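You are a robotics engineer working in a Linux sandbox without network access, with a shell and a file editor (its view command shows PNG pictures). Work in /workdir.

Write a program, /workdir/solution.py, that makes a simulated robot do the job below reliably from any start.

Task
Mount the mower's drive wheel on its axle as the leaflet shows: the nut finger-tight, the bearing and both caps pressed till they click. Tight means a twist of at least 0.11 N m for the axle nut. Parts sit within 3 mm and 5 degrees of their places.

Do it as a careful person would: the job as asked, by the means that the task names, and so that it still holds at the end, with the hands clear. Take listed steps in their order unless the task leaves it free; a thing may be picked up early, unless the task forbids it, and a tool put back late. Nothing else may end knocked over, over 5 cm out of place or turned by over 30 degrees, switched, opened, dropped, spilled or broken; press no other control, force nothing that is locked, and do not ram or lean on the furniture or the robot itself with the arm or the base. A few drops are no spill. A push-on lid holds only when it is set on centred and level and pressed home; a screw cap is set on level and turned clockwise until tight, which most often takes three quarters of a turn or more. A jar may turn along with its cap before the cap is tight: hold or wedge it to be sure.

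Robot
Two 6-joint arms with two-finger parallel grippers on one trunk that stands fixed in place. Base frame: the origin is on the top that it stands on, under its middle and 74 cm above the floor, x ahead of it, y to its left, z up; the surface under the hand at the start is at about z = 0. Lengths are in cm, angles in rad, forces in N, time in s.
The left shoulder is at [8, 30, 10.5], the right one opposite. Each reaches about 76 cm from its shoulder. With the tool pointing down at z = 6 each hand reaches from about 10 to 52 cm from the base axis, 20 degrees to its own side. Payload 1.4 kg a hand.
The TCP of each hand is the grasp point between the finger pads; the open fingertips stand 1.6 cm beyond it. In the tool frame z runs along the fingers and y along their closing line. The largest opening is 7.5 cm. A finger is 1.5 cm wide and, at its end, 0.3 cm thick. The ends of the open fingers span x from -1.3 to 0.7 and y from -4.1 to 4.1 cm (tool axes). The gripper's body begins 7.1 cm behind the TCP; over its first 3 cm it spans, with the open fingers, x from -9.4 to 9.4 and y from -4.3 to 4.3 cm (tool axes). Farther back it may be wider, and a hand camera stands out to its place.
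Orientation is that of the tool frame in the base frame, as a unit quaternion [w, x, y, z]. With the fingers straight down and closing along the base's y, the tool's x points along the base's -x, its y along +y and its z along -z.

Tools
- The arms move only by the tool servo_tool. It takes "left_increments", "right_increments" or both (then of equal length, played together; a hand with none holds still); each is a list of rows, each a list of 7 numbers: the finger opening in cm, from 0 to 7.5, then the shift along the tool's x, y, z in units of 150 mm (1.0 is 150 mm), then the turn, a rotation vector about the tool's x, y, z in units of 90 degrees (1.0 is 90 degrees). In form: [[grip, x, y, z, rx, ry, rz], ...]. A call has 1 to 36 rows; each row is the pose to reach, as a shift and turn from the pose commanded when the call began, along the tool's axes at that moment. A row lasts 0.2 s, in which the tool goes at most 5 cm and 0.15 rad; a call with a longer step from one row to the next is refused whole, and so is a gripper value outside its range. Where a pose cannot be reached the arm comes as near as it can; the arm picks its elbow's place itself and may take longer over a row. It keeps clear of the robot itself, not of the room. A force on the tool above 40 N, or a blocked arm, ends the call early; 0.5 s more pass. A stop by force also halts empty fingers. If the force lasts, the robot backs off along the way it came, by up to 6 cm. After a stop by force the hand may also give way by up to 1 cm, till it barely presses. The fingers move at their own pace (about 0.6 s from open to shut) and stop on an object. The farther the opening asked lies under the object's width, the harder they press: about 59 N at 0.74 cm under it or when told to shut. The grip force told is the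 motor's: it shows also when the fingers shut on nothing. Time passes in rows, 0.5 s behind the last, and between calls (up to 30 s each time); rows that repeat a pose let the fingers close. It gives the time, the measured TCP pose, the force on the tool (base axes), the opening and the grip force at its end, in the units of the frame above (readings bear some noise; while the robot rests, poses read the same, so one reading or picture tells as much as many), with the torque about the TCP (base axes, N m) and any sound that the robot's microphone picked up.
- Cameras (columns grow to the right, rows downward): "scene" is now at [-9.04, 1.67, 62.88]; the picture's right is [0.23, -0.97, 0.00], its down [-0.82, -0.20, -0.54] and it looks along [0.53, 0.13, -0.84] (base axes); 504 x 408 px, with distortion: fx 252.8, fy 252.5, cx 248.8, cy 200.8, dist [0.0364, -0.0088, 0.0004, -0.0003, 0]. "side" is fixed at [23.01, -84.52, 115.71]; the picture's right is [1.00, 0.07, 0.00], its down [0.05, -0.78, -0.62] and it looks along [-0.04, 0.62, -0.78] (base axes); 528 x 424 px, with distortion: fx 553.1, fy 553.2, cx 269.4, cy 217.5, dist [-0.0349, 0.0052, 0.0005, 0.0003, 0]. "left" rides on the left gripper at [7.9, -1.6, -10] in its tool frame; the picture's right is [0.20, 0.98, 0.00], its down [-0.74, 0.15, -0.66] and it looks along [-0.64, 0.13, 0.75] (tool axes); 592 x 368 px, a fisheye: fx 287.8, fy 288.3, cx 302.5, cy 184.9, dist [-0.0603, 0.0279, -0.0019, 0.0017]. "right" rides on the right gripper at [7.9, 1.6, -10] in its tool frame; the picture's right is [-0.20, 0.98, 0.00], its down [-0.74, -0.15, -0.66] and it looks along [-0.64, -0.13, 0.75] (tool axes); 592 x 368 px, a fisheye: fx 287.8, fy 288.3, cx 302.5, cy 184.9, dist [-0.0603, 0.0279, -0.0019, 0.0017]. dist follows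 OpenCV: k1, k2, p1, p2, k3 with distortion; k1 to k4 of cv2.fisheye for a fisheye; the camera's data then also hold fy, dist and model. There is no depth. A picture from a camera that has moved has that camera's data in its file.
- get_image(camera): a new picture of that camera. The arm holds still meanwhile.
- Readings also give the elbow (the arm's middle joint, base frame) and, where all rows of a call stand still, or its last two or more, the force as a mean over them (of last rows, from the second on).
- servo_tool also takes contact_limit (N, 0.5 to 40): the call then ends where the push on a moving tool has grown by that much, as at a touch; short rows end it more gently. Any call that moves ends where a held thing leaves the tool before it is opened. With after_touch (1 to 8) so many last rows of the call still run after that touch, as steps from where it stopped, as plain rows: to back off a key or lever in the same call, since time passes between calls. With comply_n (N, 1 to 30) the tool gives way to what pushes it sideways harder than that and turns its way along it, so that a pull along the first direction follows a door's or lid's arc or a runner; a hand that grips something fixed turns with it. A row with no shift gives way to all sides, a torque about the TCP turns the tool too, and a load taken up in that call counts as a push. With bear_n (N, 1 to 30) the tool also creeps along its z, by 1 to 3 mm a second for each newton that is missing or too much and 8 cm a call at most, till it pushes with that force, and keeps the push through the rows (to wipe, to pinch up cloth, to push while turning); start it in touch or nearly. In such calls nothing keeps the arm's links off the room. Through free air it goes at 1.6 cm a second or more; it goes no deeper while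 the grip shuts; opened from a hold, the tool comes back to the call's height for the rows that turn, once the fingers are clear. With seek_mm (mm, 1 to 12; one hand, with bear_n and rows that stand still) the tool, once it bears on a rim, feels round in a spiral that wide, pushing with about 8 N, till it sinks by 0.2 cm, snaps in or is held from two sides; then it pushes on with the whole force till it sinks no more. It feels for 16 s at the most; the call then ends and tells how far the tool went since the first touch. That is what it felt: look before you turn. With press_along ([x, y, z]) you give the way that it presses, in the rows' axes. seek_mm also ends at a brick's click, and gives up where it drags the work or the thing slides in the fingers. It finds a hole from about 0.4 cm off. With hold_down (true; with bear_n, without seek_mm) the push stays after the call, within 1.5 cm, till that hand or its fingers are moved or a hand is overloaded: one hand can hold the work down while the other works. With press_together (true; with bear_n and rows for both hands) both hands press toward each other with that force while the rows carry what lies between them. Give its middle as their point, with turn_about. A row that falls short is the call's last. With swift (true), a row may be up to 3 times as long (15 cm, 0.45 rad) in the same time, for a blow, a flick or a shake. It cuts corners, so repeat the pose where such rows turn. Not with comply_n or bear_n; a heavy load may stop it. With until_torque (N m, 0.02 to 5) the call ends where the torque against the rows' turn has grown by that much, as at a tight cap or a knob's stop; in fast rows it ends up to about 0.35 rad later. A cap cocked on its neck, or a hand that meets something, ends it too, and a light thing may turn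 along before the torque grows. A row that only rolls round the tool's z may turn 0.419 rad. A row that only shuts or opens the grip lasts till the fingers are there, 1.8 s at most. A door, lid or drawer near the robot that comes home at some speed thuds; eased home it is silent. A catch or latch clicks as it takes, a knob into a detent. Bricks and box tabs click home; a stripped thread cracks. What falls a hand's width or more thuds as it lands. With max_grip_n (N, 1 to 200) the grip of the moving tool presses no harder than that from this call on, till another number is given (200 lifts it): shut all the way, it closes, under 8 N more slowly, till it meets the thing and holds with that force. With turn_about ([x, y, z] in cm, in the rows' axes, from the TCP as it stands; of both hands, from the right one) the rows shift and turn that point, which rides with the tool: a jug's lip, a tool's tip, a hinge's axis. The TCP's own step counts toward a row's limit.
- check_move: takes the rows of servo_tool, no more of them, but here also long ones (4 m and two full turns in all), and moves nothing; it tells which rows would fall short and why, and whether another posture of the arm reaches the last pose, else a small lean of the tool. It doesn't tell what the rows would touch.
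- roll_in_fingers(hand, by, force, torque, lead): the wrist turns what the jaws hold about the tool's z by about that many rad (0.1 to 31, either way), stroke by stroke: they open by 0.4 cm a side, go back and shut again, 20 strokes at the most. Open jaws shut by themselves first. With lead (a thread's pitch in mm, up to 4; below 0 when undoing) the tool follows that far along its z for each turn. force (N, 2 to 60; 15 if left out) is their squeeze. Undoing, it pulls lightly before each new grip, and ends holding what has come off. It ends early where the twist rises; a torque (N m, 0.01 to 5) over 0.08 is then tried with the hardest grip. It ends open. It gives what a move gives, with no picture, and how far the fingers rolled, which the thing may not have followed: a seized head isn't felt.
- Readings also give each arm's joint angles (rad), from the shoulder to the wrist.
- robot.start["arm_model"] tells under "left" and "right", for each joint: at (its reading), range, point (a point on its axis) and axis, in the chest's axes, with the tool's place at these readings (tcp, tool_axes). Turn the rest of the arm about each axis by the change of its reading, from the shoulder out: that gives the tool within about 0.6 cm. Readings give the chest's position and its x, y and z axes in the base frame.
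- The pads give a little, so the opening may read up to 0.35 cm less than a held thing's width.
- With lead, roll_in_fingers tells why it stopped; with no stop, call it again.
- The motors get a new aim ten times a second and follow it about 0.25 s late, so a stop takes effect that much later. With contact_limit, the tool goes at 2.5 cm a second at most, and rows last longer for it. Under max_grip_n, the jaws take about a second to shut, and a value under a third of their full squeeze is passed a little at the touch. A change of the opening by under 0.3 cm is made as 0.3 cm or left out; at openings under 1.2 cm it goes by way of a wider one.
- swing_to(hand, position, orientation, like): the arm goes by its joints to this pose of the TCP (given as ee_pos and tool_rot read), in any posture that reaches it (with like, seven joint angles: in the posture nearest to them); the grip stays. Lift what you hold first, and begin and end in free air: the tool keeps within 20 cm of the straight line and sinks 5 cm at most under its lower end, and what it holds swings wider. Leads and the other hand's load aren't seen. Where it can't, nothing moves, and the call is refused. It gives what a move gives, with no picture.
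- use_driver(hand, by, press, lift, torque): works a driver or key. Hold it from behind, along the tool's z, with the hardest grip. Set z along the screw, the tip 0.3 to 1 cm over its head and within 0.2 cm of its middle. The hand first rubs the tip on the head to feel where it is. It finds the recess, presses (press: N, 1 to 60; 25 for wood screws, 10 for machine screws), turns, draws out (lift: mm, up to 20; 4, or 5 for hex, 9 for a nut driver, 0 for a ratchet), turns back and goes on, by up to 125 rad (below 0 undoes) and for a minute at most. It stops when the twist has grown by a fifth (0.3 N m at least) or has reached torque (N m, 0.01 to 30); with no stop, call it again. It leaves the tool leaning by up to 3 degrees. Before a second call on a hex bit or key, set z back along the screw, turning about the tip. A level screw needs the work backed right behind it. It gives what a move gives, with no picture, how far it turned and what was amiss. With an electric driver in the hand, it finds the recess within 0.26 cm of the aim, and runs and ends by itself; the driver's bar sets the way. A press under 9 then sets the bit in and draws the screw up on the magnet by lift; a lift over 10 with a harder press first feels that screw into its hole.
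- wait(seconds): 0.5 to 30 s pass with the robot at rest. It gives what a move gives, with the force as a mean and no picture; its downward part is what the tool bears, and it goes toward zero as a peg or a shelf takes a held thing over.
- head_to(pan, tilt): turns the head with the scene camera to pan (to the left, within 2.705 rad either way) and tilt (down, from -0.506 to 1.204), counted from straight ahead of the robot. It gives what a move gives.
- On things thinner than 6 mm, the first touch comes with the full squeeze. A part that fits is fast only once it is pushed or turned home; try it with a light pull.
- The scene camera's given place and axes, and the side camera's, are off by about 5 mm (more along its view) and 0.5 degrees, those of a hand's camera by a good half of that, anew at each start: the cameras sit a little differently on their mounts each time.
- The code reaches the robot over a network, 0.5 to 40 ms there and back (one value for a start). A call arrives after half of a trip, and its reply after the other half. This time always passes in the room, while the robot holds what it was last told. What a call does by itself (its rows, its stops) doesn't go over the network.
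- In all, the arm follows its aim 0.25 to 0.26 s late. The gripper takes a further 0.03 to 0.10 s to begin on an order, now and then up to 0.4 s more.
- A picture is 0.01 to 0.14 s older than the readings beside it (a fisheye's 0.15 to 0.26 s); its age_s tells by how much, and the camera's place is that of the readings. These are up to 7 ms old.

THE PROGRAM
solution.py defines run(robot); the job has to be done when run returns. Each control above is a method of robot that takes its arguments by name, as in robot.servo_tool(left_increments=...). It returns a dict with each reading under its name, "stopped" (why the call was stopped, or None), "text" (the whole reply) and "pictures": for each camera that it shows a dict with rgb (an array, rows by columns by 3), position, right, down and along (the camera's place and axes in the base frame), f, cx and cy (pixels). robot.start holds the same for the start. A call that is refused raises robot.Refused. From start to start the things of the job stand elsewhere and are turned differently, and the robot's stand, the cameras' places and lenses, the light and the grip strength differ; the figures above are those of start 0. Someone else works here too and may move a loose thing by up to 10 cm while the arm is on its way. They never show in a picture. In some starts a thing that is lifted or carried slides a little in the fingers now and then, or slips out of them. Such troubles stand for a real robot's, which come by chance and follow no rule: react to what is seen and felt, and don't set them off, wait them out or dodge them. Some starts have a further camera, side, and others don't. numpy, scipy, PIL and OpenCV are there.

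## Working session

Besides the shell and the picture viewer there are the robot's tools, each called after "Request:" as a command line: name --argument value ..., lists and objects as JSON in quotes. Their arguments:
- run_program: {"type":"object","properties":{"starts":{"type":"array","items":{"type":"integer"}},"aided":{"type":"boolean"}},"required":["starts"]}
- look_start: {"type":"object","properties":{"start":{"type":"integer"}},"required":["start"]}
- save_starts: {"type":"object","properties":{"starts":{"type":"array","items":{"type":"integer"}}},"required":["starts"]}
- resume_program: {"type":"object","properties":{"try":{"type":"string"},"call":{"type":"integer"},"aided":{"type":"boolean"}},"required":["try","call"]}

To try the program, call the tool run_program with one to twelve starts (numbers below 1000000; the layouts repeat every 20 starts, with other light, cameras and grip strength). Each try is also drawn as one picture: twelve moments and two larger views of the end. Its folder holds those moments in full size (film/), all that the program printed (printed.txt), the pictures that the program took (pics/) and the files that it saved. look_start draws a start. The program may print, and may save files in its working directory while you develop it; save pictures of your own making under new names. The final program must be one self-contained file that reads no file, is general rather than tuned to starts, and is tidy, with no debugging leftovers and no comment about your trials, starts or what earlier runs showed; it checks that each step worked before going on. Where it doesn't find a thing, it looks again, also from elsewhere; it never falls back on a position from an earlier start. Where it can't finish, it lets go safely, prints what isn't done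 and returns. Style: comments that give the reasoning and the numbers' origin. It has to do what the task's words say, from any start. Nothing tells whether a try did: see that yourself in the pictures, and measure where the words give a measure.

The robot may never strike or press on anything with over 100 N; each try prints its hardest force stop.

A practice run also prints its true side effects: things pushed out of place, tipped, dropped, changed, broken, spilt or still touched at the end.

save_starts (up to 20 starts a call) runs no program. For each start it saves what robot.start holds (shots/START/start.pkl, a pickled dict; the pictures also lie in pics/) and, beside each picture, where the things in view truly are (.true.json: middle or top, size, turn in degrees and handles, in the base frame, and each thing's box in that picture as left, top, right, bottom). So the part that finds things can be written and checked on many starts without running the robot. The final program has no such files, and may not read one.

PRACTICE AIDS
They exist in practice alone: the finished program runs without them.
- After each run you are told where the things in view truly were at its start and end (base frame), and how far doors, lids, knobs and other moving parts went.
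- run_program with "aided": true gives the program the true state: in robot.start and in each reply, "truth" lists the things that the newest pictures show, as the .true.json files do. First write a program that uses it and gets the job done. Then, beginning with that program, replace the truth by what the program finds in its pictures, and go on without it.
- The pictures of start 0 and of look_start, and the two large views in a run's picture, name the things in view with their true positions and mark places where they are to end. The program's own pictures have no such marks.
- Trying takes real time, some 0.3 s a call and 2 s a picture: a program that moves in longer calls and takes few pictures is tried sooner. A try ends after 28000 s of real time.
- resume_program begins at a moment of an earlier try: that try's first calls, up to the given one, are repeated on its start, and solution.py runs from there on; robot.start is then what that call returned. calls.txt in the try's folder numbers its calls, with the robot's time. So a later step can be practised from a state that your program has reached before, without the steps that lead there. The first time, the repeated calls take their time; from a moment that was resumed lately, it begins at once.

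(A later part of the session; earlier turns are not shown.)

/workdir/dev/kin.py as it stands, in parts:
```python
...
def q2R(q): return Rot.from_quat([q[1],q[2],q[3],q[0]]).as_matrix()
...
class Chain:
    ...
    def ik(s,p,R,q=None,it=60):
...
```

```bash
cd /workdir; cat dev/geo_board2.py; cat dev/geo_parts.py; cat dev/mont.py
```

```text
import sys; sys.path.insert(0,'/workdir/dev')
from edge import *
import pickle
from mont import mont
S=pickle.load(open('/workdir/runs/004_start3/shots.pkl','rb'))[5:11]+[s for s in pickle.load(open('/workdir/runs/005_start3/shots.pkl','rb')) if s['tag'] in('bleft','bright')]
cams=[Cam(s['pic']) for s in S]
g={'H': 2.0, 'L': 11.0, 'W': 6.09, 'sx': 5.011, 'sy': 9.93, 'sz': 2.08, 'sr': 0.389, 'dr': 0.32, 'd1x': 5.138, 'd1y': -6.392, 'd2x': 3.682, 'd2y': -6.679, 'd4x': -0.381, 'd4y': -6.107, 'd5x': -1.698, 'd5y': -5.441, 'd6x': -2.884, 'd6y': -4.552, 'ax': -2.141, 'ay': 1.743, 'bx': 2.789, 'by': 1.76, 'rz': 2.478, 'r1': 1.985, 'r2': 2.357, 'ar': 0.587, 'az': 7.341, 'tr': 0.398, 'tz': 8.651, 'br': 0.58, 'bz': 4.566,'bt':.5,'ts':.48,'z0':0.}
def model(g,eye):
    g=type('G',(),g); o=[]
    for s in(-1,1):
        o+=[line((s*g.W,-g.L,g.H),(s*g.W,g.L,g.H),(s,0,0),LUM,30),line((-g.W,s*g.L,g.H),(g.W,s*g.L,g.H),(0,s,0),LUM,16)]
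        for t in(-1,1): o.append(circ(s*g.sx,t*g.sy,g.sz,g.sr,-np.array([1,0,-.6]),12))
    for n in '12456': o.append(circ(getattr(g,f'd{n}x'),getattr(g,f'd{n}y'),g.H,g.dr,-LUM,12))
    o+=[circ(g.ax,g.ay,g.rz,g.r1,RED,20,np.pi/2,1.5*np.pi),circ(g.bx,g.by,g.rz,g.r2,RED,20,-np.pi/2,np.pi/2)]
    o+=[sides(g.ax,g.ay,g.rz+.5,g.az-.3,g.ar,eye,ANY),circ(g.ax,g.ay,g.tz,g.tr,ANY,16),sides(g.ax,g.ay,g.tz-.9,g.tz-.3,g.ts,eye,ANY,3),sides(g.bx,g.by,g.rz+.3,g.bz-.3,g.br,eye,ANY,5),circ(g.bx,g.by,g.bz,g.bt,ANY,16)]
    return np.concatenate(o)
poses=[]
for c in cams:
    best=(-1,)
    for yaw in(-9,-5,-1):
        R=rv([0,0,np.radians(yaw)]); t=np.array([33.9,14.7,0]); sh=grid(3,.15)
        sc=coarse(c,model(g,R.T@(c.p-t)),R,t,sh,2); best=max(best,(sc.max(),yaw,tuple(t+sh[sc.argmax()])))
    R,t,n,m=refine(c,lambda e:model(g,e),rv([0,0,np.radians(best[1])]),np.array(best[2]),(8,6,4,3,2,1.5))
    poses.append((R,t)); print(round(best[0],2),np.round(t,2),np.round(np.degrees(logR(R)),1),n,m)
free=[k for k in g if k not in('H','L','az','z0')]
for rng in(2,1.5,1.5):
    A=np.eye(len(free))*1.; bb=np.zeros(len(free)); rs=[]
    for c,(R,t) in zip(cams,poses):
        eye=R.T@(c.p-t); M=model(g,eye); E,N,ok,_=measure(c,M,rng,R,t)
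        def f(P): return ((c.proj(P)-E)*N).sum(1)[ok]
        r=f(M[:,:3]@R.T+t); w=1/(1+(r/.4)**2)**2; rs.append(r)
        Jp=np.stack([(f(M[:,:3]@(rv(1e-4*e[3:])@R).T+t+1e-4*e[:3])-r)/1e-4 for e in np.eye(6)],1)
        Jg=np.stack([(f(model({**g,k:g[k]+1e-4},eye)[:,:3]@R.T+t)-r)/1e-4 for k in free],1)
        Hp=np.linalg.inv(Jp.T@(w[:,None]*Jp)); B=Jg.T@(w[:,None]*Jp)
        A+=Jg.T@(w[:,None]*Jg)-B@Hp@B.T; bb+=Jg.T@(w*r)-B@Hp@Jp.T@(w*r)
    d=-np.linalg.solve(A,bb); g.update({k:g[k]+v for k,v in zip(free,d)})
    poses=[refine(c,lambda e:model(g,e),R,t,(2,1.5))[:2] for c,(R,t) in zip(cams,poses)]
    print(np.median(np.abs(np.concatenate(rs))))
print({k:round(float(v),3) for k,v in g.items()})
pickle.dump([(s['cam'],s['last'],c.p,c.R,R,t) for s,c,(R,t) in zip(S,cams,poses)],open('/tmp/poses3.pkl','wb'))
import sys; sys.path.insert(0,'/workdir/dev')
from edge import *
import pickle,os
from mont import mont
np.set_printoptions(suppress=True,precision=2,linewidth=200)
S=pickle.load(open('/workdir/runs/004_start3/shots.pkl','rb'))+pickle.load(open('/workdir/runs/005_start3/shots.pkl','rb'))
st=pickle.load(open('/workdir/shots/3/start.pkl','rb'))
off={'left':([-2.25,-0.2,0.52,-1.41,-1.4,3.88],[.24,.13,-.81],[-.16,.19,.15]),'right':([2.5,.33,.55,-.55,2.27,-2.78],[.07,-.03,.13],[.03,.19,.12])}
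def fix(s):
    c=Cam(s['pic']); h=s['cam']; ch=Chain(st,h); q=np.array(s['last'][h+'_joint angles'])[[0,1,3,4,5,6]]; _,_,P,A=ch.fk(q,True)
    dq=np.radians(off[h][0]); return c.copy(c.p+(np.cross(A,c.p-P)*dq[:,None]).sum(0)+c.R@off[h][1],rv(dq@A)@c.R@rv(np.radians(off[h][2])))
def near(r,z,eye,w,n=16,span=1.3,far=False):
    a=np.arctan2(eye[1],eye[0])+np.pi*far; return circ(0,0,z,r,w,n,a-span,a+span)
YEL=np.array([.2,.8,-1]); GREY=np.array([-1,0,1.]); ORG=np.array([1,0,-1.])
def poly(r,z,a0,n,w,m=3):
    o=[]
    for k in range(n):
        a=a0+2*np.pi*k/n; N=np.array([np.cos(a),np.sin(a),0]); T=np.cross(Z,N)*r*np.tan(np.pi/n)*.8
        o.append(line(r*N-T+z*Z,r*N+T+z*Z,N,w,m))
    return np.concatenate(o)
def wheel(g,e): return [circ(0,0,g.z1,g.r1,LUM,48),near(g.r2,g.z1,e,-LUM,30,2.0,True),circ(0,0,4.4,g.r3,ANY,24),circ(0,0,4.4,g.r4,-LUM,20),near(g.r5,g.z5,e,-LUM,10,1.5,True),near(g.r6,g.z6,e,ANY,12),near(g.r6,g.z7,e,ANY,12),near(g.r3,g.z6,e,ANY,12)]
def shield(g,e): return [circ(0,0,g.t,7.2,GREY-LUM,60),circ(g.hx,g.hy,g.t,g.hr,LUM-GREY,16),circ(0,0,g.h,g.r2,-LUM,14),near(g.r1,g.h,e,LUM),near(g.r1,g.t,e,-LUM)]
def gear(g,e):
    o=[circ(0,0,1.4,g.r,-LUM,16)]
    for k in range(13):
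        a=g.a+k*2*np.pi/13; N=np.array([np.cos(a),np.sin(a),0]); T=np.cross(Z,N)
        for s in(-1,1): o.append(line(1.15*N+s*g.w1*T+1.4*Z,1.45*N+s*g.w2*T+1.4*Z,s*T,ANY,2))
        o.append(line(g.ro*N-.03*T+1.4*Z,g.ro*N+.03*T+1.4*Z,N,ANY,1))
    return o
def bear(g,e): return [near(g.r,g.z,e,ANY,24,1.7,True),near(g.r,g.zb,e,ANY,16,1.3),circ(0,0,1.2,g.r1,-LUM,24),circ(0,0,1.2,g.r2,LUM,20),circ(0,0,1.2,g.r3,ANY,16),near(g.rb,0,e,ANY,10,1.)]
def nut(g,e): return [poly(g.r,g.z,g.a,6,ANY),circ(0,0,1.2,g.r1,-LUM,14),near(g.rf,g.zf,e,YEL,16,1.7)]
def hub(g,e): return [near(g.r,g.z,e,RED,24,1.4,True),near(g.r,g.zb,e,RED,24,1.4),sides(0,0,.4,2.2,g.r,e,RED)]
def pcap(g,e): return [near(g.r,g.z,e,ORG,16,1.4,True),near(g.r,g.zb,e,ORG,16,1.4),sides(0,0,.2,.7,g.r,e,ORG,3)]
J=dict(wheel=(wheel,(37.2,36.6),dict(z1=4.,r1=7.4,r2=6.95,r3=2.15,r4=1.45,r5=.68,z5=3.4,r6=2.5,z6=3.3,z7=2.7),['r3']*0),
 shield=(shield,(35.9,-6.4),dict(t=.2,hx=-3.2,hy=-3.85,hr=.68,h=1.6,r1=1.1,r2=.65),['t']),
 gear=(gear,(20,-.7),dict(r=.6,a=np.radians(float(os.environ.get("GA",26))),w1=.18,w2=.09,ro=1.5),[]),
 bear=(bear,(27,-22.4),dict(r=1.55,z=1.15,zb=1.08,r1=1.18,r2=.85,r3=.62,rb=1.4),[]),
 nut=(nut,(26.3,-36.9),dict(r=.75,z=1.15,a=np.radians(123+30),r1=.5,rf=1.,zf=.05),[]),
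 hub=(hub,(37.4,-27.9),dict(r=2.5,z=2.65,zb=0.),['zb']),pcap=(pcap,(25.2,10.6),dict(r=.95,z=.85,zb=0.),['zb']))
ims=[]
for name in sys.argv[1:]:
    fn,xy,g,fixed=J[name]; model=lambda g,e: np.concatenate(fn(type('G',(),g),e))
    cams=[fix(s) for s in S if s['tag'].rstrip('0123')==name or (name=='pcap' and s['tag'] in('fix2','fix4','fix6'))]; poses=[]
    for c in cams:
        t=np.array([*xy,0]); sh=grid(2.5,.08); sc=coarse(c,model(g,c.p-t),np.eye(3),t,sh,1); t=t+sh[sc.argmax()]
        R,t,n,m=refine(c,lambda e:model(g,e),np.eye(3),t,(4,3,2,1.5),sp=.3,sr=.005); poses.append((R,t))
    free=[k for k in g if k not in fixed]; g0=dict(g)
    for rng in(3,2,1.5,1.5,1.5,1.5):
        A=np.eye(len(free))*4.; bb=4*np.array([g[k]-g0[k] for k in free]); rs=[]
        for c,(R,t) in zip(cams,poses):
            eye=R.T@(c.p-t); M=model(g,eye); E,N,ok,_=measure(c,M,rng,R,t,thr=2)
            def f(P): return ((c.proj(P)-E)*N).sum(1)[ok]
            r=f(M[:,:3]@R.T+t); w=1/(1+(r/(rng/3))**2)**2; rs.append(r)
            Jp=np.stack([(f(M[:,:3]@R.T+t+1e-4*e)-r)/1e-4 for e in np.eye(3)],1)
            Jg=np.stack([(f(model({**g,k:g[k]+1e-4},eye)[:,:3]@R.T+t)-r)/1e-4 for k in free],1)
            Lz=np.diag([0,0,3.]); Hp=np.linalg.inv(Jp.T@(w[:,None]*Jp)+Lz); B=Jg.T@(w[:,None]*Jp)
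            A+=Jg.T@(w[:,None]*Jg)-B@Hp@B.T; bb+=Jg.T@(w*r)-B@Hp@(Jp.T@(w*r)+Lz@t)
        d=-np.linalg.solve(A,bb); g.update({k:g[k]+v for k,v in zip(free,d)})
        poses=[refine(c,lambda e:model(g,e),R,t,(2,1.5),sp=.3,sr=.003)[:2] for c,(R,t) in zip(cams,poses)]
    print(name,np.median(np.abs(np.concatenate(rs))),{k:round(float(v),3) for k,v in g.items()}); print(np.array([t for R,t in poses]).T)
    for k in(1,3,-2):
        c=cams[k];R,t=poses[k]; o=draw(c,model(g,R.T@(c.p-t))[:,:3]@R.T+t,sc=2 if name in('wheel','shield') else 4 if name=='hub' else 6,crop='auto'); ims.append(o[:480,:600])
mont(ims,'/tmp/a.png',3)
import sys, cv2, numpy as np
def mont(files,out,cols=2,scale=1.0,rot=False,crop=None,gain=1.0):
    ims=[]
    for f in files:
        im=cv2.imread(f) if isinstance(f,str) else f
        if crop: im=im[crop[1]:crop[3],crop[0]:crop[2]]
        if rot: im=im[::-1,::-1]
        im=np.clip(im.astype(np.float32)*gain,0,255).astype(np.uint8)
        im=cv2.resize(im,None,fx=scale,fy=scale,interpolation=cv2.INTER_CUBIC)
        if isinstance(f,str): cv2.putText(im,f.split('/')[-1][:-4],(3,14),0,.5,(0,255,255),1)
        ims.append(im)
    h=max(i.shape[0] for i in ims); w=max(i.shape[1] for i in ims)
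    rows=(len(ims)+cols-1)//cols
    W=np.zeros((rows*h,cols*w,3),np.uint8)
    for k,i in enumerate(ims): W[k//cols*h:k//cols*h+i.shape[0],k%cols*w:k%cols*w+i.shape[1]]=i
    cv2.imwrite(out,W)
if __name__=='__main__':
    import argparse
    a=argparse.ArgumentParser(); a.add_argument('f',nargs='+'); a.add_argument('-o',default='/tmp/a.png'); a.add_argument('-c',type=int,default=2); a.add_argument('-s',type=float,default=1); a.add_argument('-r',action='store_true'); a.add_argument('-g',type=float,default=1); a.add_argument('--crop',type=lambda s:[int(x) for x in s.split(',')])
    a=a.parse_args(); mont(a.f,a.o,a.c,a.s,a.r,a.crop,a.g)
```

View /workdir/start0/pics/000_scene.png

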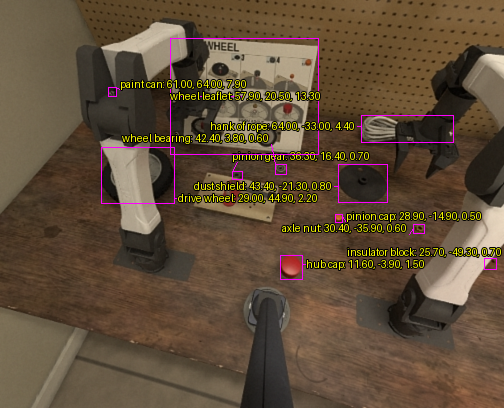

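```bash
cd /workdir; cat shots/3/pics/000_scene.true.json | head -c 5000; echo; python3 -c "
import pickle,numpy as np
d=pickle.load(open('shots/3/start.pkl','rb'))
print(d.keys()); print(d['arm_model']); print(d['text'][:1500])
"; ls runs/006_start3; cat solution.py
```

```text
{"time_s": 0.0, "things": [{"name": "dust shield", "centre": [35.9, -6.4, 0.8], "size": [14.3, 14.4, 1.6], "yaw": 139.0, "tilt": 0, "foot_top_z": [0.0, 1.6], "box": [256, 165, 298, 200]}, {"name": "pinion gear", "centre": [20.0, -0.7, 0.7], "size": [2.5, 2.6, 1.4], "yaw": 26.0, "tilt": 0, "foot_top_z": [0.0, 1.4], "box": [254, 218, 264, 228]}, {"name": "drive wheel", "centre": [37.2, 36.6, 2.2], "size": [19.8, 19.8, 4.4], "yaw": 100.0, "tilt": 0, "foot_top_z": [0.0, 4.4], "box": [119, 143, 182, 196]}, {"name": "pinion cap", "centre": [25.2, 10.6, 0.5], "size": [1.9, 1.9, 1.0], "yaw": 125.0, "tilt": 0, "foot_top_z": [0.0, 1.0], "box": [220, 202, 226, 209]}, {"name": "wheel bearing", "centre": [27.0, -22.4, 0.6], "size": [3.1, 3.1, 1.2], "yaw": -172.0, "tilt": 0, "foot_top_z": [0.0, 1.2], "box": [323, 202, 335, 211]}, {"name": "axle nut", "centre": [26.3, -36.9, 0.6], "size": [2.0, 2.0, 1.2], "yaw": 123.0, "tilt": 0, "foot_top_z": [0.0, 1.2], "box": [372, 208, 381, 215]}, {"name": "hub cap", "centre": [37.4, -27.9, 1.5], "size": [5.0, 5.0, 2.9], "yaw": 105.0, "tilt": 0, "foot_top_z": [0.0, 2.9], "box": [334, 171, 352, 188]}, {"name": "carburetor", "centre": [40.7, -49.5, 2.6], "size": [6.4, 7.5, 5.2], "yaw": -102.0, "tilt": 0, "foot_top_z": [0.0, 5.2], "box": [394, 162, 405, 181]}, {"name": "insulator block", "centre": [30.7, -49.3, 0.7], "size": [6.0, 5.7, 1.4], "yaw": -82.0, "tilt": 0, "foot_top_z": [0.0, 1.4]}, {"name": "hank of rope", "centre": [69.0, -33.0, 4.4], "size": [26.7, 8.7, 8.9], "yaw":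 -84.0, "tilt": 0, "foot_top_z": [0.0, 8.9], "box": [312, 98, 362, 122]}, {"name": "wheel leaflet", "centre": [64.4, 10.0, 13.3], "size": [42.0, 19.3, 26.5], "yaw": -95.0, "tilt": 0, "foot_top_z": [0.0, 26.5], "box": [171, 36, 304, 145]}, {"name": "carburetor gasket", "centre": [37.0, -60.0, 1.5], "size": [6.1, 3.5, 0.2], "yaw": -90.0, "tilt": 0, "foot_top_z": [1.4, 1.6]}, {"name": "spacer plate", "centre": [43.5, -60.0, 1.6], "size": [5.9, 3.3, 0.4], "yaw": -90.0, "tilt": 0, "foot_top_z": [1.4, 1.8]}, {"name": "gasket stand", "centre": [37.0, -60.0, 0.7], "size": [3.8, 17.0, 1.4], "yaw": -90.0, "tilt": 0, "foot_top_z": [0.0, 1.4], "box": [441, 189, 461, 211]}, {"name": "port gasket", "centre": [30.5, -60.0, 1.5], "size": [6.1, 3.5, 0.2], "yaw": -90.0, "tilt": 0, "foot_top_z": [1.4, 1.6], "box": [442, 198, 464, 207]}, {"name": "paint can", "centre": [66.0, 64.0, 7.9], "size": [15.0, 15.0, 15.8], "yaw": -70.0, "tilt": 0, "foot_top_z": [0.0, 15.8], "box": [107, 89, 125, 121]}]}
dict_keys(['stopped', 'text', 'time_s', 'left_ee_pos', 'left_tool_rot', 'left_force', 'left_torque', 'left_opening', 'left_gripper_force', 'left_joint angles', 'left_elbow', 'right_ee_pos', 'right_tool_rot', 'right_force', 'right_torque', 'right_opening', 'right_gripper_force', 'right_joint angles', 'right_elbow', 'chest position', 'chest axes', 'head pan, tilt', 'pictures', 'arm_model'])
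{'left': {'at': [0.00785, 0.44104, 0.0, 1.32505, 1.39452, 1.5619, 0.0075], 'range': [[-2.58309, 3.01942], [-1.53589, 2.05949], [0.0, 0.0], [0.03491, 3.05433], [-1.53589, 1.53589], [0.03491, 3.10669], [-2.05949, 2.05949]], 'point': [[6.0, 30.0, -4.09], [8.0, 29.98, 0.0], [8.0, 29.98, 0.0], [19.27, 29.89, 23.88], [44.47, 29.7, 25.01], [48.28, 29.67, 17.54], [44.26, 29.67, 14.08]], 'axis': [[0.0, 0.0, -1.0], [0.0078, 1.0, 0.0], [0.0, 0.0, 0.0], [0.0078, 1.0, 0.0], [0.0078, 1.0, 0.0], [0.9998, -0.0078, -0.019], [0.019, 0.0088, 0.9998]], 'slides': [False, False, False, False, False, False, False], 'tcp': [39.61, 29.56, 1.07], 'tool_axes': [[-0.9998, 0.0003, 0.019], [0.0001, 1.0, -0.0088], [-0.019, -0.0088, -0.9998]]}, 'right': {'at': [0.00733, 0.4578, 0.0, 1.28229, 1.43169, 1.56608, 0.01134], 'range': [[-2.58309, 3.01942], [-1.53589, 2.05949], [0.0, 0.0], [0.03491, 3.05433], [-1.53589, 1.53589], [0.03491, 3.10669], [-2.05949, 2.05949]], 'point': [[6.0, -30.0, -4.09], [8.0, -29.98, 0.0], [8.0, -29.98, 0.0], [19.67, -29.9, 23.69], [44.83, -29.71, 25.47], [48.55, -29.69, 17.96], [44.5, -29.7, 14.55]], 'axis': [[0.0, 0.0, 1.0], [-0.0074, 1.0, 0.0], [0.0, 0.0, 0.0], [-0.0074, 1.0, 0.0], [-0.0074, 1.0, 0.0], [-0.9995, -0.0074, 0.0301], [-0.0302, 0.0044, -0.9995]], 'slides': [False, False, False, False, False, False, False], 'tcp': [39.7, -29.62, 1.59], 'tool_axes': [[-0.9995, 0.004, 0.0302], [0.0041, 1.0, 0.0043], [-0.0302, 0.0044, -0.9995]]}}
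time_s: 0.0
left_ee_pos: [39.6, 29.56, 11.57]
left_tool_rot: [-0.01, 0.0, 1.0, -0.004]
left_force: [-1.3, -0.1, 0.0]
left_torque: [0.0, -0.03, -0.01]
left_opening: 7.49
left_gripper_force: 0.0
left_joint angles: [0.007, 0.442, 0.0, 1.325, 1.395, 1.562, 0.007]
left_elbow: [19.31, 29.9, 34.41]
right_ee_pos: [39.7, -29.61, 12.09]
right_tool_rot: [-0.015, 0.002, 1.0, 0.002]
right_force: [0.8, 0.5, -0.5]
right_torque: [0.01, 0.0, -0.02]
right_opening: 7.49
right_gripper_force: 0.0
right_joint angles: [0.007, 0.457, 0.0, 1.283, 1.431, 1.566, 0.012]
right_elbow: [19.7, -29.91, 34.18]
chest position: [-0.01, -0.01, 10.5]
chest axes: [[1.0, 0.0, 0.0], [0.0, 1.0, 0.0], [0.0, 0.0, 1.0]]
head pan, tilt: [0.063, 1.04]
calls.txt
film
film.png
log.txt
pics
printed.txt
rec.pkl
solution.py
import sys
sys.path.insert(0,'/workdir/dev')
from ex import *
def run(robot):
    b=Bot(robot); D=np.radians; h='left'; rec=[]
    def mv(tag,p=None,R=None,**kw):
        kw.setdefault('hold',2)
        b.move(h,p,R,**kw); rec.append((tag,b.cmd[h],{k:v for k,v in b.last.items() if k!='pictures'})); pickle.dump(rec,open('rec.pkl','wb'))
    R=down(D(-60)); p=np.array([20,8,8.])
    b.swing(h,p+[0,0,5],R); mv('s',p,grip=0)
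    for ax in range(3):
        e=np.eye(3)[ax]
        for d in (.1,.2,.3,.5,.8,.7,.6,.5,.3,0,-.3,-.6,-.5,-.4,-.2,0): mv(f'ax{ax}',p+e*d)
    for k in range(4): b.last=robot.wait(seconds=2); b.note(h,'wait')
    mv('touch',[20,8,0],contact_limit=3,step=.5,hold=0)
    mv('still'); mv('still')
    b.swing(h,[20,8,5],R)
    for z in(3,2,1.5,1,.5,0,-.5,-1,-1.5,-1,0,1,2,4): mv('press',[20,8,z])
    mv('p',[20,8,2.2])
    mv('bear',bear_n=10,hold=10); mv('still')
    mv('bear',bear_n=25,hold=15); mv('still')
    b.log(b.last['text'])
    mv('up',b.cmd[h][0]+[0,0,4])
```

```bash
cd /workdir; ls runs/005_start3/*.png | head -100 | xargs -n1 basename | tr '\n' ' '; ls runs/004_start3/*.png | xargs -n1 basename | tr '\n' ' '; ls runs/003_start3/*.png | xargs -n1 basename | tr '\n' ' '
```

```text
film.png shot_00_bleft.png shot_01_bleft.png shot_02_bleft.png shot_03_bleft.png shot_04_bleft.png shot_05_bleft.png shot_06_bleft.png shot_07_bleft.png shot_08_bleft.png shot_09_bleft.png shot_10_bleft.png shot_11_bleft.png shot_12_bleft.png shot_13_bleft.png shot_14_bleft.png shot_15_bleft.png shot_16_bleft.png shot_17_bleft.png shot_18_bleft.png shot_19_bleft.png shot_20_bleft.png shot_21_bleft.png shot_22_wheel.png shot_23_wheel.png shot_24_wheel.png shot_25_wheel.png shot_26_wheel.png shot_27_open.png shot_28_g4.png shot_29_g2.png shot_30_g0.png shot_31_bright.png shot_32_bright.png shot_33_bright.png shot_34_bright.png shot_35_bright.png shot_36_bright.png shot_37_bright.png shot_38_bright.png shot_39_bright.png shot_40_bright.png shot_41_bright.png shot_42_bright.png shot_43_bright.png shot_44_bright.png shot_45_bright.png shot_46_bright.png shot_47_bright.png shot_48_bright.png shot_49_bright.png shot_50_bright.png shot_51_bright.png shot_52_bright.png shot_53_shield.png shot_54_shield.png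 shot_55_shield.png shot_56_shield.png shot_57_gear.png shot_58_gear.png shot_59_gear.png shot_60_bear.png shot_61_bear.png shot_62_bear.png shot_63_bear.png shot_64_nut.png shot_65_nut.png shot_66_nut.png shot_67_nut.png shot_68_hub.png shot_69_hub.png shot_70_hub.png shot_71_hub.png shot_72_gripside.png shot_73_gripside.png shot_74_gripside.png shot_75_open.png shot_76_g4.png shot_77_g2.png shot_78_g0.png film.png shot_00_leaf1.png shot_01_leaf2.png shot_02_leaf3.png shot_03_leaf4.png shot_04_leaf5.png shot_05_fix1.png shot_06_fix2.png shot_07_fix3.png shot_08_fix4.png shot_09_fix5.png shot_10_fix6.png shot_11_up.png shot_12_wheel1.png shot_13_wheel2.png shot_14_wheel3.png shot_15_pcap0.png shot_16_pcap.png shot_17_up.png shot_18_hub.png shot_19_hub0.png shot_20_nut0.png shot_21_nut.png shot_22_bear.png shot_23_shield0.png shot_24_shield.png shot_25_gear0.png shot_26_gear.png shot_27_up.png film.png 
```

```bash
cd /workdir; python3 dev/mont.py -r -g 1.3 -c 3 runs/004_start3/shot_{01,05,07,13,16,18,21,22,24}_*.png -o /tmp/a.png
```

```text
(no output)
```

View /tmp/a.png

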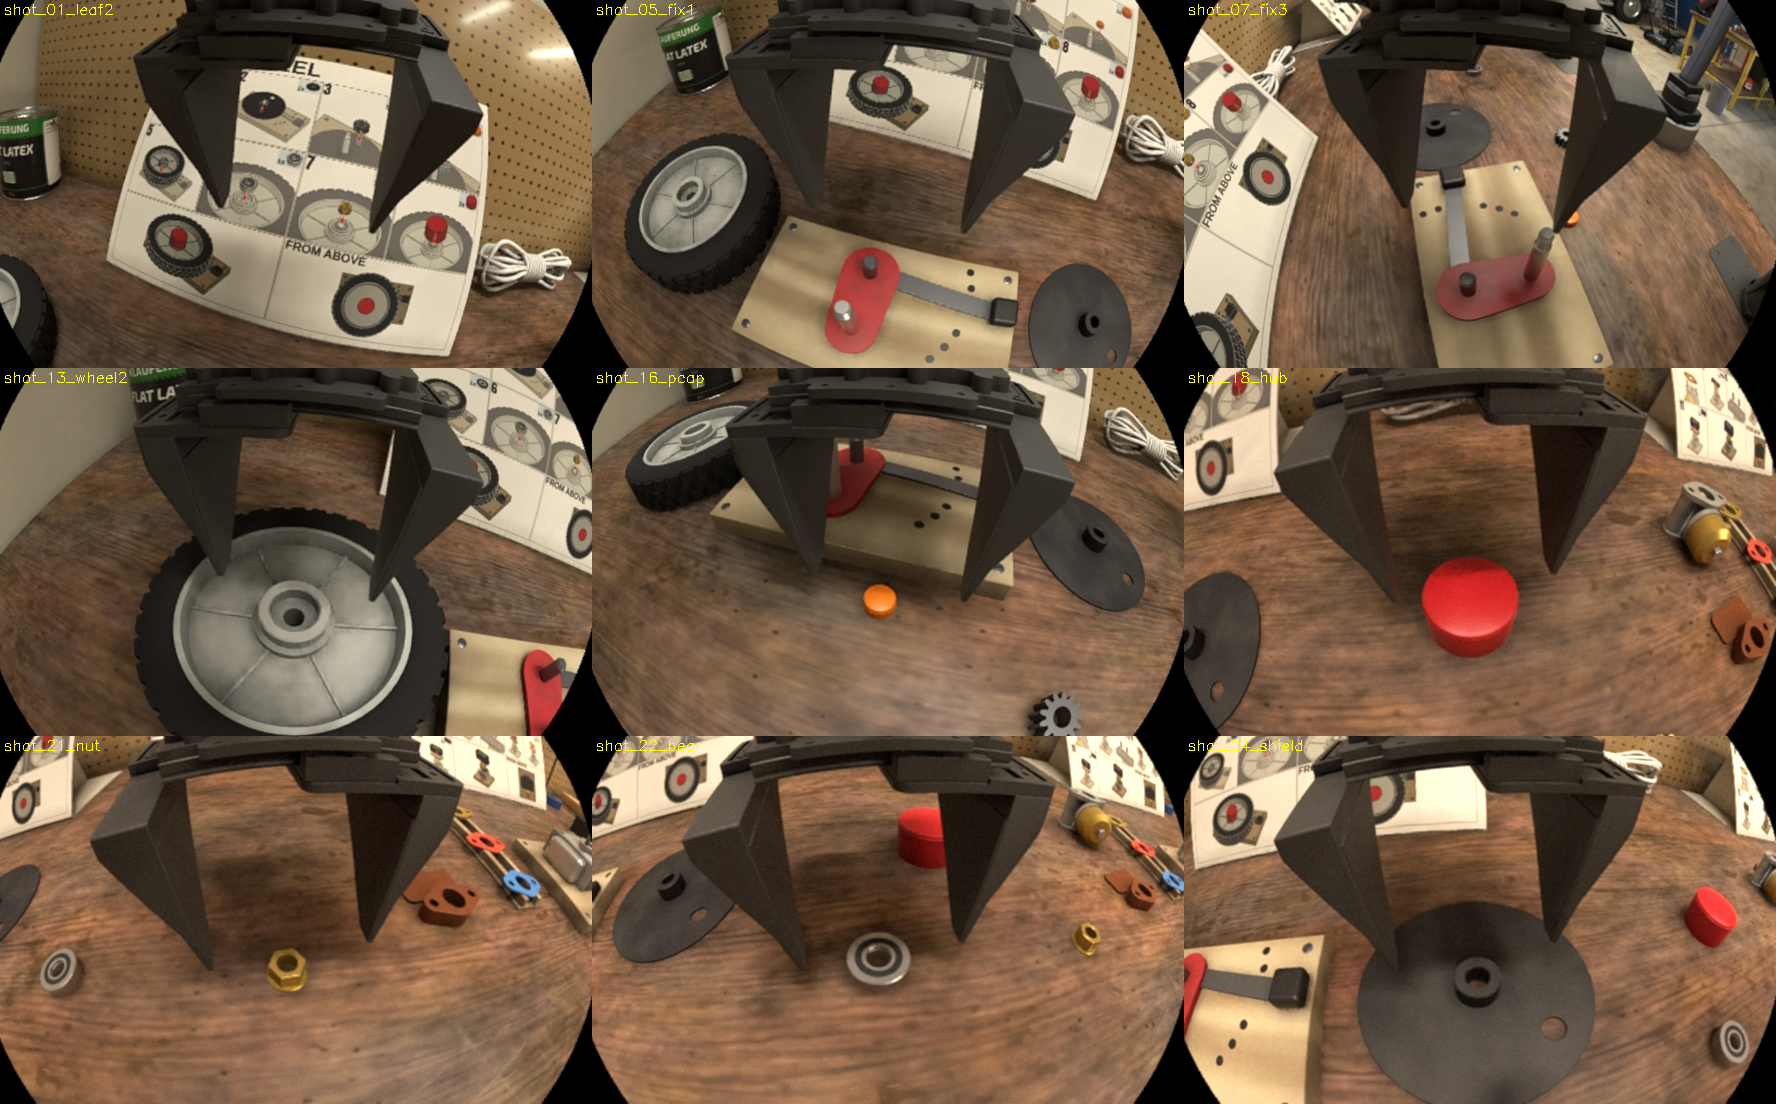

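```bash
cd /workdir; cat > /tmp/j.py <<'E'
import sys; sys.path.insert(0,'/workdir/dev')
from kin import *
import pickle
np.set_printoptions(suppress=True,precision=1,linewidth=200)
st=pickle.load(open('/workdir/shots/3/start.pkl','rb')); ch=Chain(st,'left')
rec=pickle.load(open('/workdir/runs/006_start3/rec.pkl','rb')); q0=None
for tag,(p,R),r in rec:
    q=np.array(r['left_joint angles'])[[0,1,3,4,5,6]]
    qm,_,_=ch.ik(np.array(r['left_ee_pos']),q2R(r['left_tool_rot']),q)
    qc,_,_=ch.ik(p,R,q)
    if q0 is None: q0=qm
    print(tag,r['time_s'],'q',(qm-q0)*1e3,'e',(qc-qm)*1e3,'rd',(q-qm)*1e3, r.get('left_mean force'))
print(rec[3][2]['left_ee_pos'],rec[3][2]['left_tool_rot'],rec[3][2]['left_joint angles'])
E
python3 /tmp/j.py
```

```text
s 2.7 q [0. 0. 0. 0. 0. 0.] e [ -1.8   6.    9.1 -11.4   2.6  -6.2] rd [ 0.2 -0.7  0.7 -1.   0.7  0. ] [1.0, -0.24, 1.66]
ax0 3.8 q [-1.6 -0.2  0.2 -0.  -0.  -1.6] e [ -2.9   8.1   6.7 -11.1   2.6  -7.4] rd [ 0.8 -0.6  0.6 -1.   0.7 -0.3] [-0.59, 0.84, 0.6]
ax0 4.9 q [-3.2  4.8 -1.4 -0.7  0.8 -3.2] e [ -4.1   5.1   6.  -10.1   1.8  -8.5] rd [ 0.4 -0.6  2.2 -2.3 -0.1  1.3] [-0.93, 1.13, 0.31]
ax0 6.0 q [-3.4  4.7  0.6 -5.3 -0.  -3.4] e [ -6.7   7.2   1.6  -5.2   2.6 -11.1] rd [0.6 1.5 0.1 1.3 0.7 1.4] [-1.28, 0.64, 0.64]
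ax0 7.2 q [-9.4  9.8  0.6 -4.9  1.7 -9.4] e [ -6.1   6.2  -3.   -4.9   0.9 -10.6] rd [ 1.6  1.4  0.2  0.9 -0.9  0.5] [-2.71, 2.22, -1.73]
ax0 8.3 q [-22.   16.2  -8.4  -2.4   1.7 -22. ] e [-1.7  5.9 -1.1 -6.6  0.9 -6.1] rd [ 0.2 -1.9  2.1 -1.6 -0.9 -1. ] [-2.64, 2.79, -1.21]
ax0 9.4 q [-21.3  16.1  -8.3  -2.4   1.7 -21.3] e [ 0.3  4.   1.1 -6.9  0.9 -4.1] rd [-0.5 -1.8  2.  -1.6 -0.9  0.3] [-1.22, 1.5, -0.73]
ax0 10.5 q [-20.5  15.5  -7.8  -3.2  -0.1 -23.2] e [ 2.2  2.5  3.  -6.4  2.7  0.5] rd [-0.3 -1.3  1.6  0.2  0.8  2.2] [-1.47, 2.45, -0.85]
ax0 11.6 q [-18.8  16.7  -7.9  -4.2  -0.1 -21.5] e [ 3.2 -0.7  5.5 -5.7  2.7  1.5] rd [-0.  -2.4  1.7  0.2 -1.2  0.5] [1.47, -1.47, 0.77]
ax0 12.7 q [-18.2  16.   -7.1  -4.3  -0.1 -22.6] e [ 8.1 -4.   9.3 -6.2  2.7  8.1] rd [-0.6 -1.7  0.8  0.3 -1.2  1.7] [1.35, -1.76, 0.89]
ax0 13.8 q [-10.   13.9   1.2  -4.4  -1.1 -14.5] e [ 8.2 -7.9  7.9 -7.1  3.7  8.3] rd [ 2.2 -0.7  0.5  0.4 -0.2  0.5] [3.03, -2.61, 0.97]
ax0 14.9 q [-0.8 10.9  6.1 -3.5 -0.3 -7. ] e [  7.4 -10.8   9.8  -8.8   2.9   9.2] rd [ 0.  -1.6  1.7 -2.5 -0.9  1. ] [2.89, -2.79, 0.74]
ax0 16.0 q [ 8.6 -1.2 19.4 -7.5 -1.2  2.4] e [ 6.5 -4.6  3.1 -5.6  3.8  8.2] rd [ 0.6  0.5  0.4  1.5 -0.   0.6] [2.87, -3.02, 0.72]
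ax0 17.1 q [ 8.9 -0.3 18.9 -9.6 -0.3  2.7] e [ 3.3 -3.5  1.4 -3.2  2.8  5.1] rd [ 0.3 -0.4  0.9 -0.4 -1.   0.4] [1.06, -0.97, 0.35]
ax0 18.3 q [ 7.  -0.6 18.4 -8.9 -0.3  2.5] e [ 2.4 -1.3 -0.3 -3.7  2.8  2.5] rd [ 0.2 -0.1  1.3 -1.2 -1.   0.5] [0.05, 0.71, 0.2]
ax0 19.4 q [ 4.1 -0.4 18.6 -9.2 -0.3  1.3] e [-0.2  2.4 -5.  -2.8  2.8 -1.9] rd [ 0.2 -0.3 -0.9 -0.8 -1.   1.7] [-2.09, 2.58, -1.41]
ax0 20.5 q [ -0.9  -1.3  17.9 -10.3  -1.1  -3.6] e [-0.9  7.3 -8.7 -1.1  3.6 -2.6] rd [ 1.1  1.6 -2.2  0.3 -0.2 -0.4] [-2.4, 1.82, -1.28]
ax1 21.6 q [-3.1 -1.2 17.3 -9.9 -1.1 -5.8] e [-0.5  4.  -4.6 -2.   3.6 -2.2] rd [ 0.3  0.4 -1.6 -0.1 -0.2 -0.2] [-0.72, -0.53, 0.09]
ax1 22.7 q [-3.1 -1.2 17.3 -9.9 -1.1 -5.8] e [-2.2  0.8 -1.  -2.4  3.6 -3.9] rd [ 0.3  0.4 -1.6 -0.1 -0.2 -0.2] [-0.69, -0.37, -0.27]
ax1 23.8 q [ -6.4  -2.1  19.2 -10.8  -1.   -9.2] e [-0.6 -1.3  0.6 -1.9  3.6 -2.3] rd [ 1.6  1.4 -1.5  0.8 -0.2  2.2] [0.26, -1.9, 0.82]
ax1 24.9 q [ -7.5   0.6  21.9  -9.1  -0.3 -10.2] e [ -3.1 -10.3   5.1  -4.6   2.9  -4.8] rd [ 0.7 -1.3  2.8 -2.  -1.  -0.7] [1.21, -4.39, 0.75]
ax1 26.0 q [-13.8 -10.3  34.7 -10.9  -0.2 -16.5] e [-2.3 -8.9  3.  -3.9  2.8 -4. ] rd [-0.   0.6  0.1 -0.1 -1.   0.5] [1.66, -4.28, 0.85]
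ax1 27.2 q [-13.  -10.4  34.8 -10.9  -0.2 -15.8] e [-1.2 -5.6 -0.6 -3.5  2.8 -2.9] rd [-0.8  0.6 -0.  -0.1 -1.  -0.2] [-0.16, -0.42, -0.35]
ax1 28.3 q [-11.8 -10.3  34.2 -10.5  -0.2 -16.3] e [-0.6 -2.6 -3.6 -3.5  2.8 -0.6] rd [ 0.   0.5 -0.5 -0.5 -1.   0.3] [-0.65, 1.25, -1.3]
ax1 29.4 q [-10.5  -7.4  30.2  -9.3  -0.2 -15. ] e [-0.1 -2.4 -3.1 -4.3  2.8 -0.1] rd [ 0.7 -2.3  1.6 -1.7 -1.  -1. ] [-1.27, 1.91, -1.36]
ax1 30.5 q [ -9.8  -8.6  24.6  -9.7  -1.  -16. ] e [ 2.7  5.1 -4.6 -3.1  3.6  4.5] rd [ 2.  -1.1  0.2 -0.3 -0.2  2. ] [-1.51, 2.92, -1.18]
ax1 31.6 q [ -6.7  -7.   17.5  -8.7  -1.  -11.2] e [ 4.9 13.  -8.4 -2.7  3.5  4.9] rd [-0.1  0.3  0.2  0.7 -0.3  0.2] [-1.36, 3.15, -1.06]
ax1 32.7 q [-2.   4.7  7.  -9.9 -1.  -6.5] e [ 5.4 10.8 -8.8 -0.1  3.5  5.4] rd [ 1.2  1.6 -1.3  1.9 -0.3 -0.5] [-1.59, 4.25, -1.71]
ax1 33.8 q [ 0.5 17.9 -9.7 -8.1 -0.  -5.7] e [ 8.1  7.  -3.  -0.4  2.6  9.8] rd [-0.3  0.4 -0.5  0.1 -1.2  1.7] [-1.21, 3.63, -1.42]
ax1 34.9 q [ 0.9 17.8 -9.6 -8.2 -0.  -3.5] e [ 5.9  4.   0.5 -0.8  2.6  5.9] rd [ 1.3  0.5  1.4  0.2 -1.3 -0.5] [0.77, -0.23, 0.34]
ax1 36.1 q [ 0.8 17.6 -8.6 -9.  -0.  -3.7] e [ 4.3  1.   3.1 -0.5  2.6  4.3] rd [-0.6  0.6  0.3 -1.  -1.2 -0.3] [1.35, -1.5, 1.24]
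ax1 37.2 q [-0.3 18.3 -4.2 -7.8 -1.1 -4.7] e [ 2.  -5.9  6.  -2.7  3.6  2. ] rd [ 0.5 -0.   1.  -2.2 -0.2  0.8] [1.48, -2.17, 0.76]
ax1 38.3 q [-2.3 17.2  0.4 -8.6 -0.2 -5.1] e [  0.5 -11.1   8.7  -2.8   2.8  -1.1] rd [-0.5 -0.9  0.4  0.6 -1.   1.1] [1.68, -3.12, 0.2]
ax2 39.4 q [-2.3 17.2  0.4 -8.6 -0.2 -5.1] e [  0.5 -11.8   5.5   1.1   2.8  -1.1] rd [-0.5 -0.9  0.4  0.6 -1.   1.1] [1.37, -2.67, 0.34]
ax2 40.5 q [-2.  18.6 -1.3 -3.9 -0.3 -3.8] e [  0.2 -14.    3.9   0.3   2.9  -2.4] rd [-0.8 -2.3  2.  -2.1 -0.9 -0.2] [0.75, -1.71, -0.61]
ax2 41.6 q [-2.3 13.9  1.6 -4.8 -1.2 -4.1] e [ 0.5 -9.9 -2.3  5.2  3.7 -2.1] rd [ 1.5  0.4 -0.9  0.8 -0.1  0.1] [0.67, -1.11, -0.7]
ax2 42.7 q [-2.1 13.3 -0.8  0.9 -0.3 -3.8] e [  0.3 -10.6  -6.5   7.3   2.9  -2.4] rd [ 1.3 -2.   1.5 -1.9 -0.9 -0.1] [0.91, -1.74, -1.02]
ax2 43.9 q [-2.  10.6 -5.7 13.  -0.4 -3.8] e [  0.2  -9.7 -11.6   7.    3.   -2.4] rd [ 1.2  0.7 -0.6  0.  -0.8 -0.2] [-0.68, 0.52, -2.5]
ax2 45.0 q [-3.6 11.3 -6.4 13.1 -0.4 -5.3] e [ 1.8 -9.8 -7.4  3.   3.  -0.9] rd [ 0.8  0.   0.2 -0.1 -0.8 -0.6] [0.16, -1.04, -1.07]
ax2 46.1 q [-3.  11.7 -6.9 13.1 -0.4 -4.7] e [ 1.2 -9.6 -3.6 -1.   3.  -1.5] rd [ 0.2 -0.4  0.7 -0.2 -0.8 -1.3] [0.87, -1.62, -0.42]
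ax2 47.2 q [-3.  11.6 -7.3 13.5 -0.4 -4.7] e [ 1.2 -8.9  0.  -5.3  3.  -1.5] rd [ 0.2 -0.4  1.  -0.5 -0.8 -1.3] [0.65, -1.71, -0.57]
ax2 48.3 q [-4.4  9.5 -5.   6.2 -1.1 -6.2] e [ 2.7 -5.5  4.2 -5.8  3.7 -0. ] rd [ 1.6  1.7 -1.3  1.8 -0.1  0.2] [1.45, -2.99, 1.04]
ax2 49.4 q [-2.2 12.   3.1 -1.7 -0.3 -4. ] e [ 0.5 -6.   6.  -9.7  2.9 -2.2] rd [ 1.4 -2.8  2.6 -1.3 -0.9 -2. ] [1.83, -3.01, 1.09]
ax2 50.5 q [ -3.8  10.6  10.3 -14.6  -1.   -6.5] e [ 2.  -2.4  8.4 -8.5  3.6  0.3] rd [ 1.   0.7  0.4 -0.4 -0.2  0.5] [0.23, -1.21, 0.67]
ax2 51.6 q [ -2.2  10.9  15.2 -24.3  -1.   -5. ] e [  0.5  -0.5  13.  -10.7   3.5  -1.2] rd [ 1.4  0.4 -0.5 -0.7 -0.3 -1. ] [0.07, -0.33, 1.23]
ax2 52.8 q [ -1.3  10.8  15.3 -24.3  -0.9  -5.7] e [-0.5 -1.2  9.7 -6.7  3.5 -0.5] rd [ 0.5  0.5 -0.6 -0.7 -0.3  1.7] [-0.38, 0.7, -0.03]
ax2 53.9 q [ -2.1  10.3  15.5 -24.   -1.   -4.9] e [ 0.4 -1.4  6.4 -3.1  3.5 -1.4] rd [ 1.3  1.  -0.8 -0.  -0.3 -1.1] [0.47, -1.09, 0.48]
ax2 55.0 q [ -2.5  10.   15.  -18.8  -1.1  -5.3] e [ 0.8 -2.6  0.5 -0.5  3.6 -0.9] rd [ 1.7  1.2 -0.3  0.7 -0.2 -0.7] [-0.3, 0.1, -1.42]
ax2 56.1 q [ -1.3  11.2  13.8 -11.5  -0.3  -5.8] e [-0.5 -5.2 -4.7  0.1  2.9 -0.4] rd [ 0.5  0.1  1.  -1.5 -0.9 -0.2] [-0.26, 1.13, -1.38]
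touch 68.2 q [  -2.5   28.9   98.1 -122.6   -0.1   -4.2] e [0. 0. 0. 0. 0. 0.] rd [-0.3  1.3 -1.4  1.5 -1.1  0.2] None
still 69.3 q [  -6.    29.3   98.7 -124.5   -1.9   -7.7] e [ 3.5 -0.4 -0.6  1.9  1.8  3.5] rd [ 1.2  0.9 -2.   1.5  0.6  1.8] [-0.59, -0.48, -0.31]
still 70.4 q [  -6.    29.3   98.7 -124.5   -1.9   -7.7] e [ 3.5 -0.4 -0.6  1.9  1.8  3.5] rd [ 1.2  0.9 -2.   1.5  0.6  1.8] [-0.51, -0.5, -0.41]
press 72.3 q [  -2.2   57.7  146.6 -206.     0.9   -5. ] e [ 0.5  1.5  6.4 -2.5  1.7 -1.2] rd [ 1.5  0.6 -1.9  1.  -0.2  1. ] [0.24, -0.21, 1.56]
press 73.4 q [  -1.2   66.4  173.  -242.9    1.9   -4. ] e [-0.5  7.9  4.6 -5.3  0.7 -2.3] rd [-1.6  0.9 -0.3 -0.1 -1.1 -0. ] [-0.51, -0.02, 1.88]
press 74.5 q [  -1.1   71.7  186.  -261.2    1.9   -3.8] e [-0.7 10.7  3.4 -6.9  0.7 -2.4] rd [ 0.3  0.6 -0.2  2.1 -1.1 -0.2] [0.13, -0.64, 3.14]
press 75.6 q [  -0.5   72.4  185.9 -261.9    1.9   -3.2] e [ -1.3  18.4  14.8 -26.1   0.7  -3. ] rd [-0.3 -0.2 -0.2  0.9 -1.1 -0.8] [0.57, -0.85, 6.41]
press 76.7 q [  -2.1   74.6  184.4 -260.8    0.9   -3.9] e [  0.4  25.1  27.4 -47.    1.7  -2.4] rd [-0.7 -2.4  1.3 -0.2 -0.2 -0.1] [0.4, -2.55, 10.25]
press 77.8 q [  -0.3   73.2  186.3 -263.     1.9   -3. ] e [ -1.5  35.7  36.2 -64.7   0.7  -3.2] rd [-0.5  1.1 -0.5 -0.  -1.1 -1. ] [1.16, -2.78, 13.47]
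press 79.0 q [  -2.    71.8  187.9 -264.1    0.1   -2. ] e [  0.2  46.7  45.  -83.6   2.5  -4.2] rd [ 1.2  2.5 -1.1  1.1  0.6  0. ] [1.14, -3.04, 17.02]
press 80.1 q [  -2.4   72.   188.5 -264.9    0.1   -2.4] e [   0.7   56.4   54.3 -102.7    2.5   -3.8] rd [ 1.6  2.3 -1.7  1.9  0.6  0.5] [0.84, -2.58, 21.71]
press 81.2 q [  -0.7   70.2  190.7 -267.2    1.    -2.4] e [  -1.1   68.5   61.7 -120.3    1.5   -3.8] rd [-0.1  0.  -0.  -0.8 -0.3  0.4] [0.97, -2.15, 24.28]
press 82.3 q [  -0.4   70.2  189.9 -266.3    1.    -3.1] e [  -1.4   58.2   52.9 -101.2    1.5   -3.1] rd [-0.4  0.1  0.8  0.3 -0.3  1.1] [0.73, -1.21, 20.03]
press 83.4 q [  -1.9   69.7  189.2 -265.1    1.    -1.9] e [  0.2  39.2  33.3 -62.6   1.5  -4.3] rd [ 1.1  0.6 -0.5 -0.9 -0.3 -2. ] [-1.24, 0.86, 12.02]
press 84.5 q [   0.2   71.5  186.2 -261.2    1.9   -1.5] e [ -2.   19.3  14.6 -26.7   0.7  -4.7] rd [-0.   0.7  0.6 -1.8 -1.1 -2.5] [-1.7, 2.7, 5.63]
press 85.7 q [  -0.6   70.   181.4 -248.7    0.8   -2.3] e [-1.2  4.3 -3.8  0.4  1.8 -3.9] rd [-0.2  0.3  0.3  1.6 -0.1 -1.6] [-2.24, 3.12, -0.97]
press 86.8 q [  -0.1   61.5  136.9 -177.8    0.4   -4.6] e [ -1.7 -15.9  -9.8   8.8   2.2  -1.6] rd [-0.7  1.8 -2.2  0.8  0.4  0.6] [0.34, 0.52, -3.13]
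p 87.9 q [  -2.4   64.6  166.9 -237.7    1.    -5.1] e [ 0.6  6.6  5.9 -2.5  1.6 -1.1] rd [-0.4 -1.3  0.8 -2.3 -0.3  1.2] [-0.68, -0.38, 2.14]
bear 90.6 q [  -0.1   77.9  180.3 -260.     0.9   -2.8] e [0. 0. 0. 0. 0. 0.] rd [-0.7 -0.6  1.4 -1.  -0.2 -1.2] [0.57, -1.33, 9.39]
still 91.7 q [   0.3   75.8  182.1 -261.5    1.9   -2.5] e [-0.3  2.1 -1.8  1.5 -0.9 -0.3] rd [-1.1  1.4 -0.4  0.5 -3.1 -1.5] [1.16, -2.46, 11.51]
bear 95.4 q [  -2.3   72.   190.2 -269.3   -0.7   -2.3] e [0. 0. 0. 0. 0. 0.] rd [ 1.5  0.3 -1.4  1.3 -0.5  0.3] [0.72, -1.87, 23.81]
still 96.5 q [  -2.3   72.   190.2 -269.3   -0.7   -2.3] e [0. 0. 0. 0. 0. 0.] rd [ 1.5  0.3  0.6  1.3 -0.5  0.3] [0.72, -1.79, 25.92]
up 97.8 q [  -5.1   69.8  177.5 -236.6   -1.1   -7.9] e [  2.8 -50.8 -92.9 125.8   0.4   5.6] rd [ 0.3  0.5  1.2  0.6 -0.1  0.9] [-2.37, 2.44, -1.63]
[20.04, 7.91, 8.23] [0.001, 0.498, 0.867, -0.002] [1.009, 0.14, 0.0, 1.847, 1.154, 1.569, -0.033]
```

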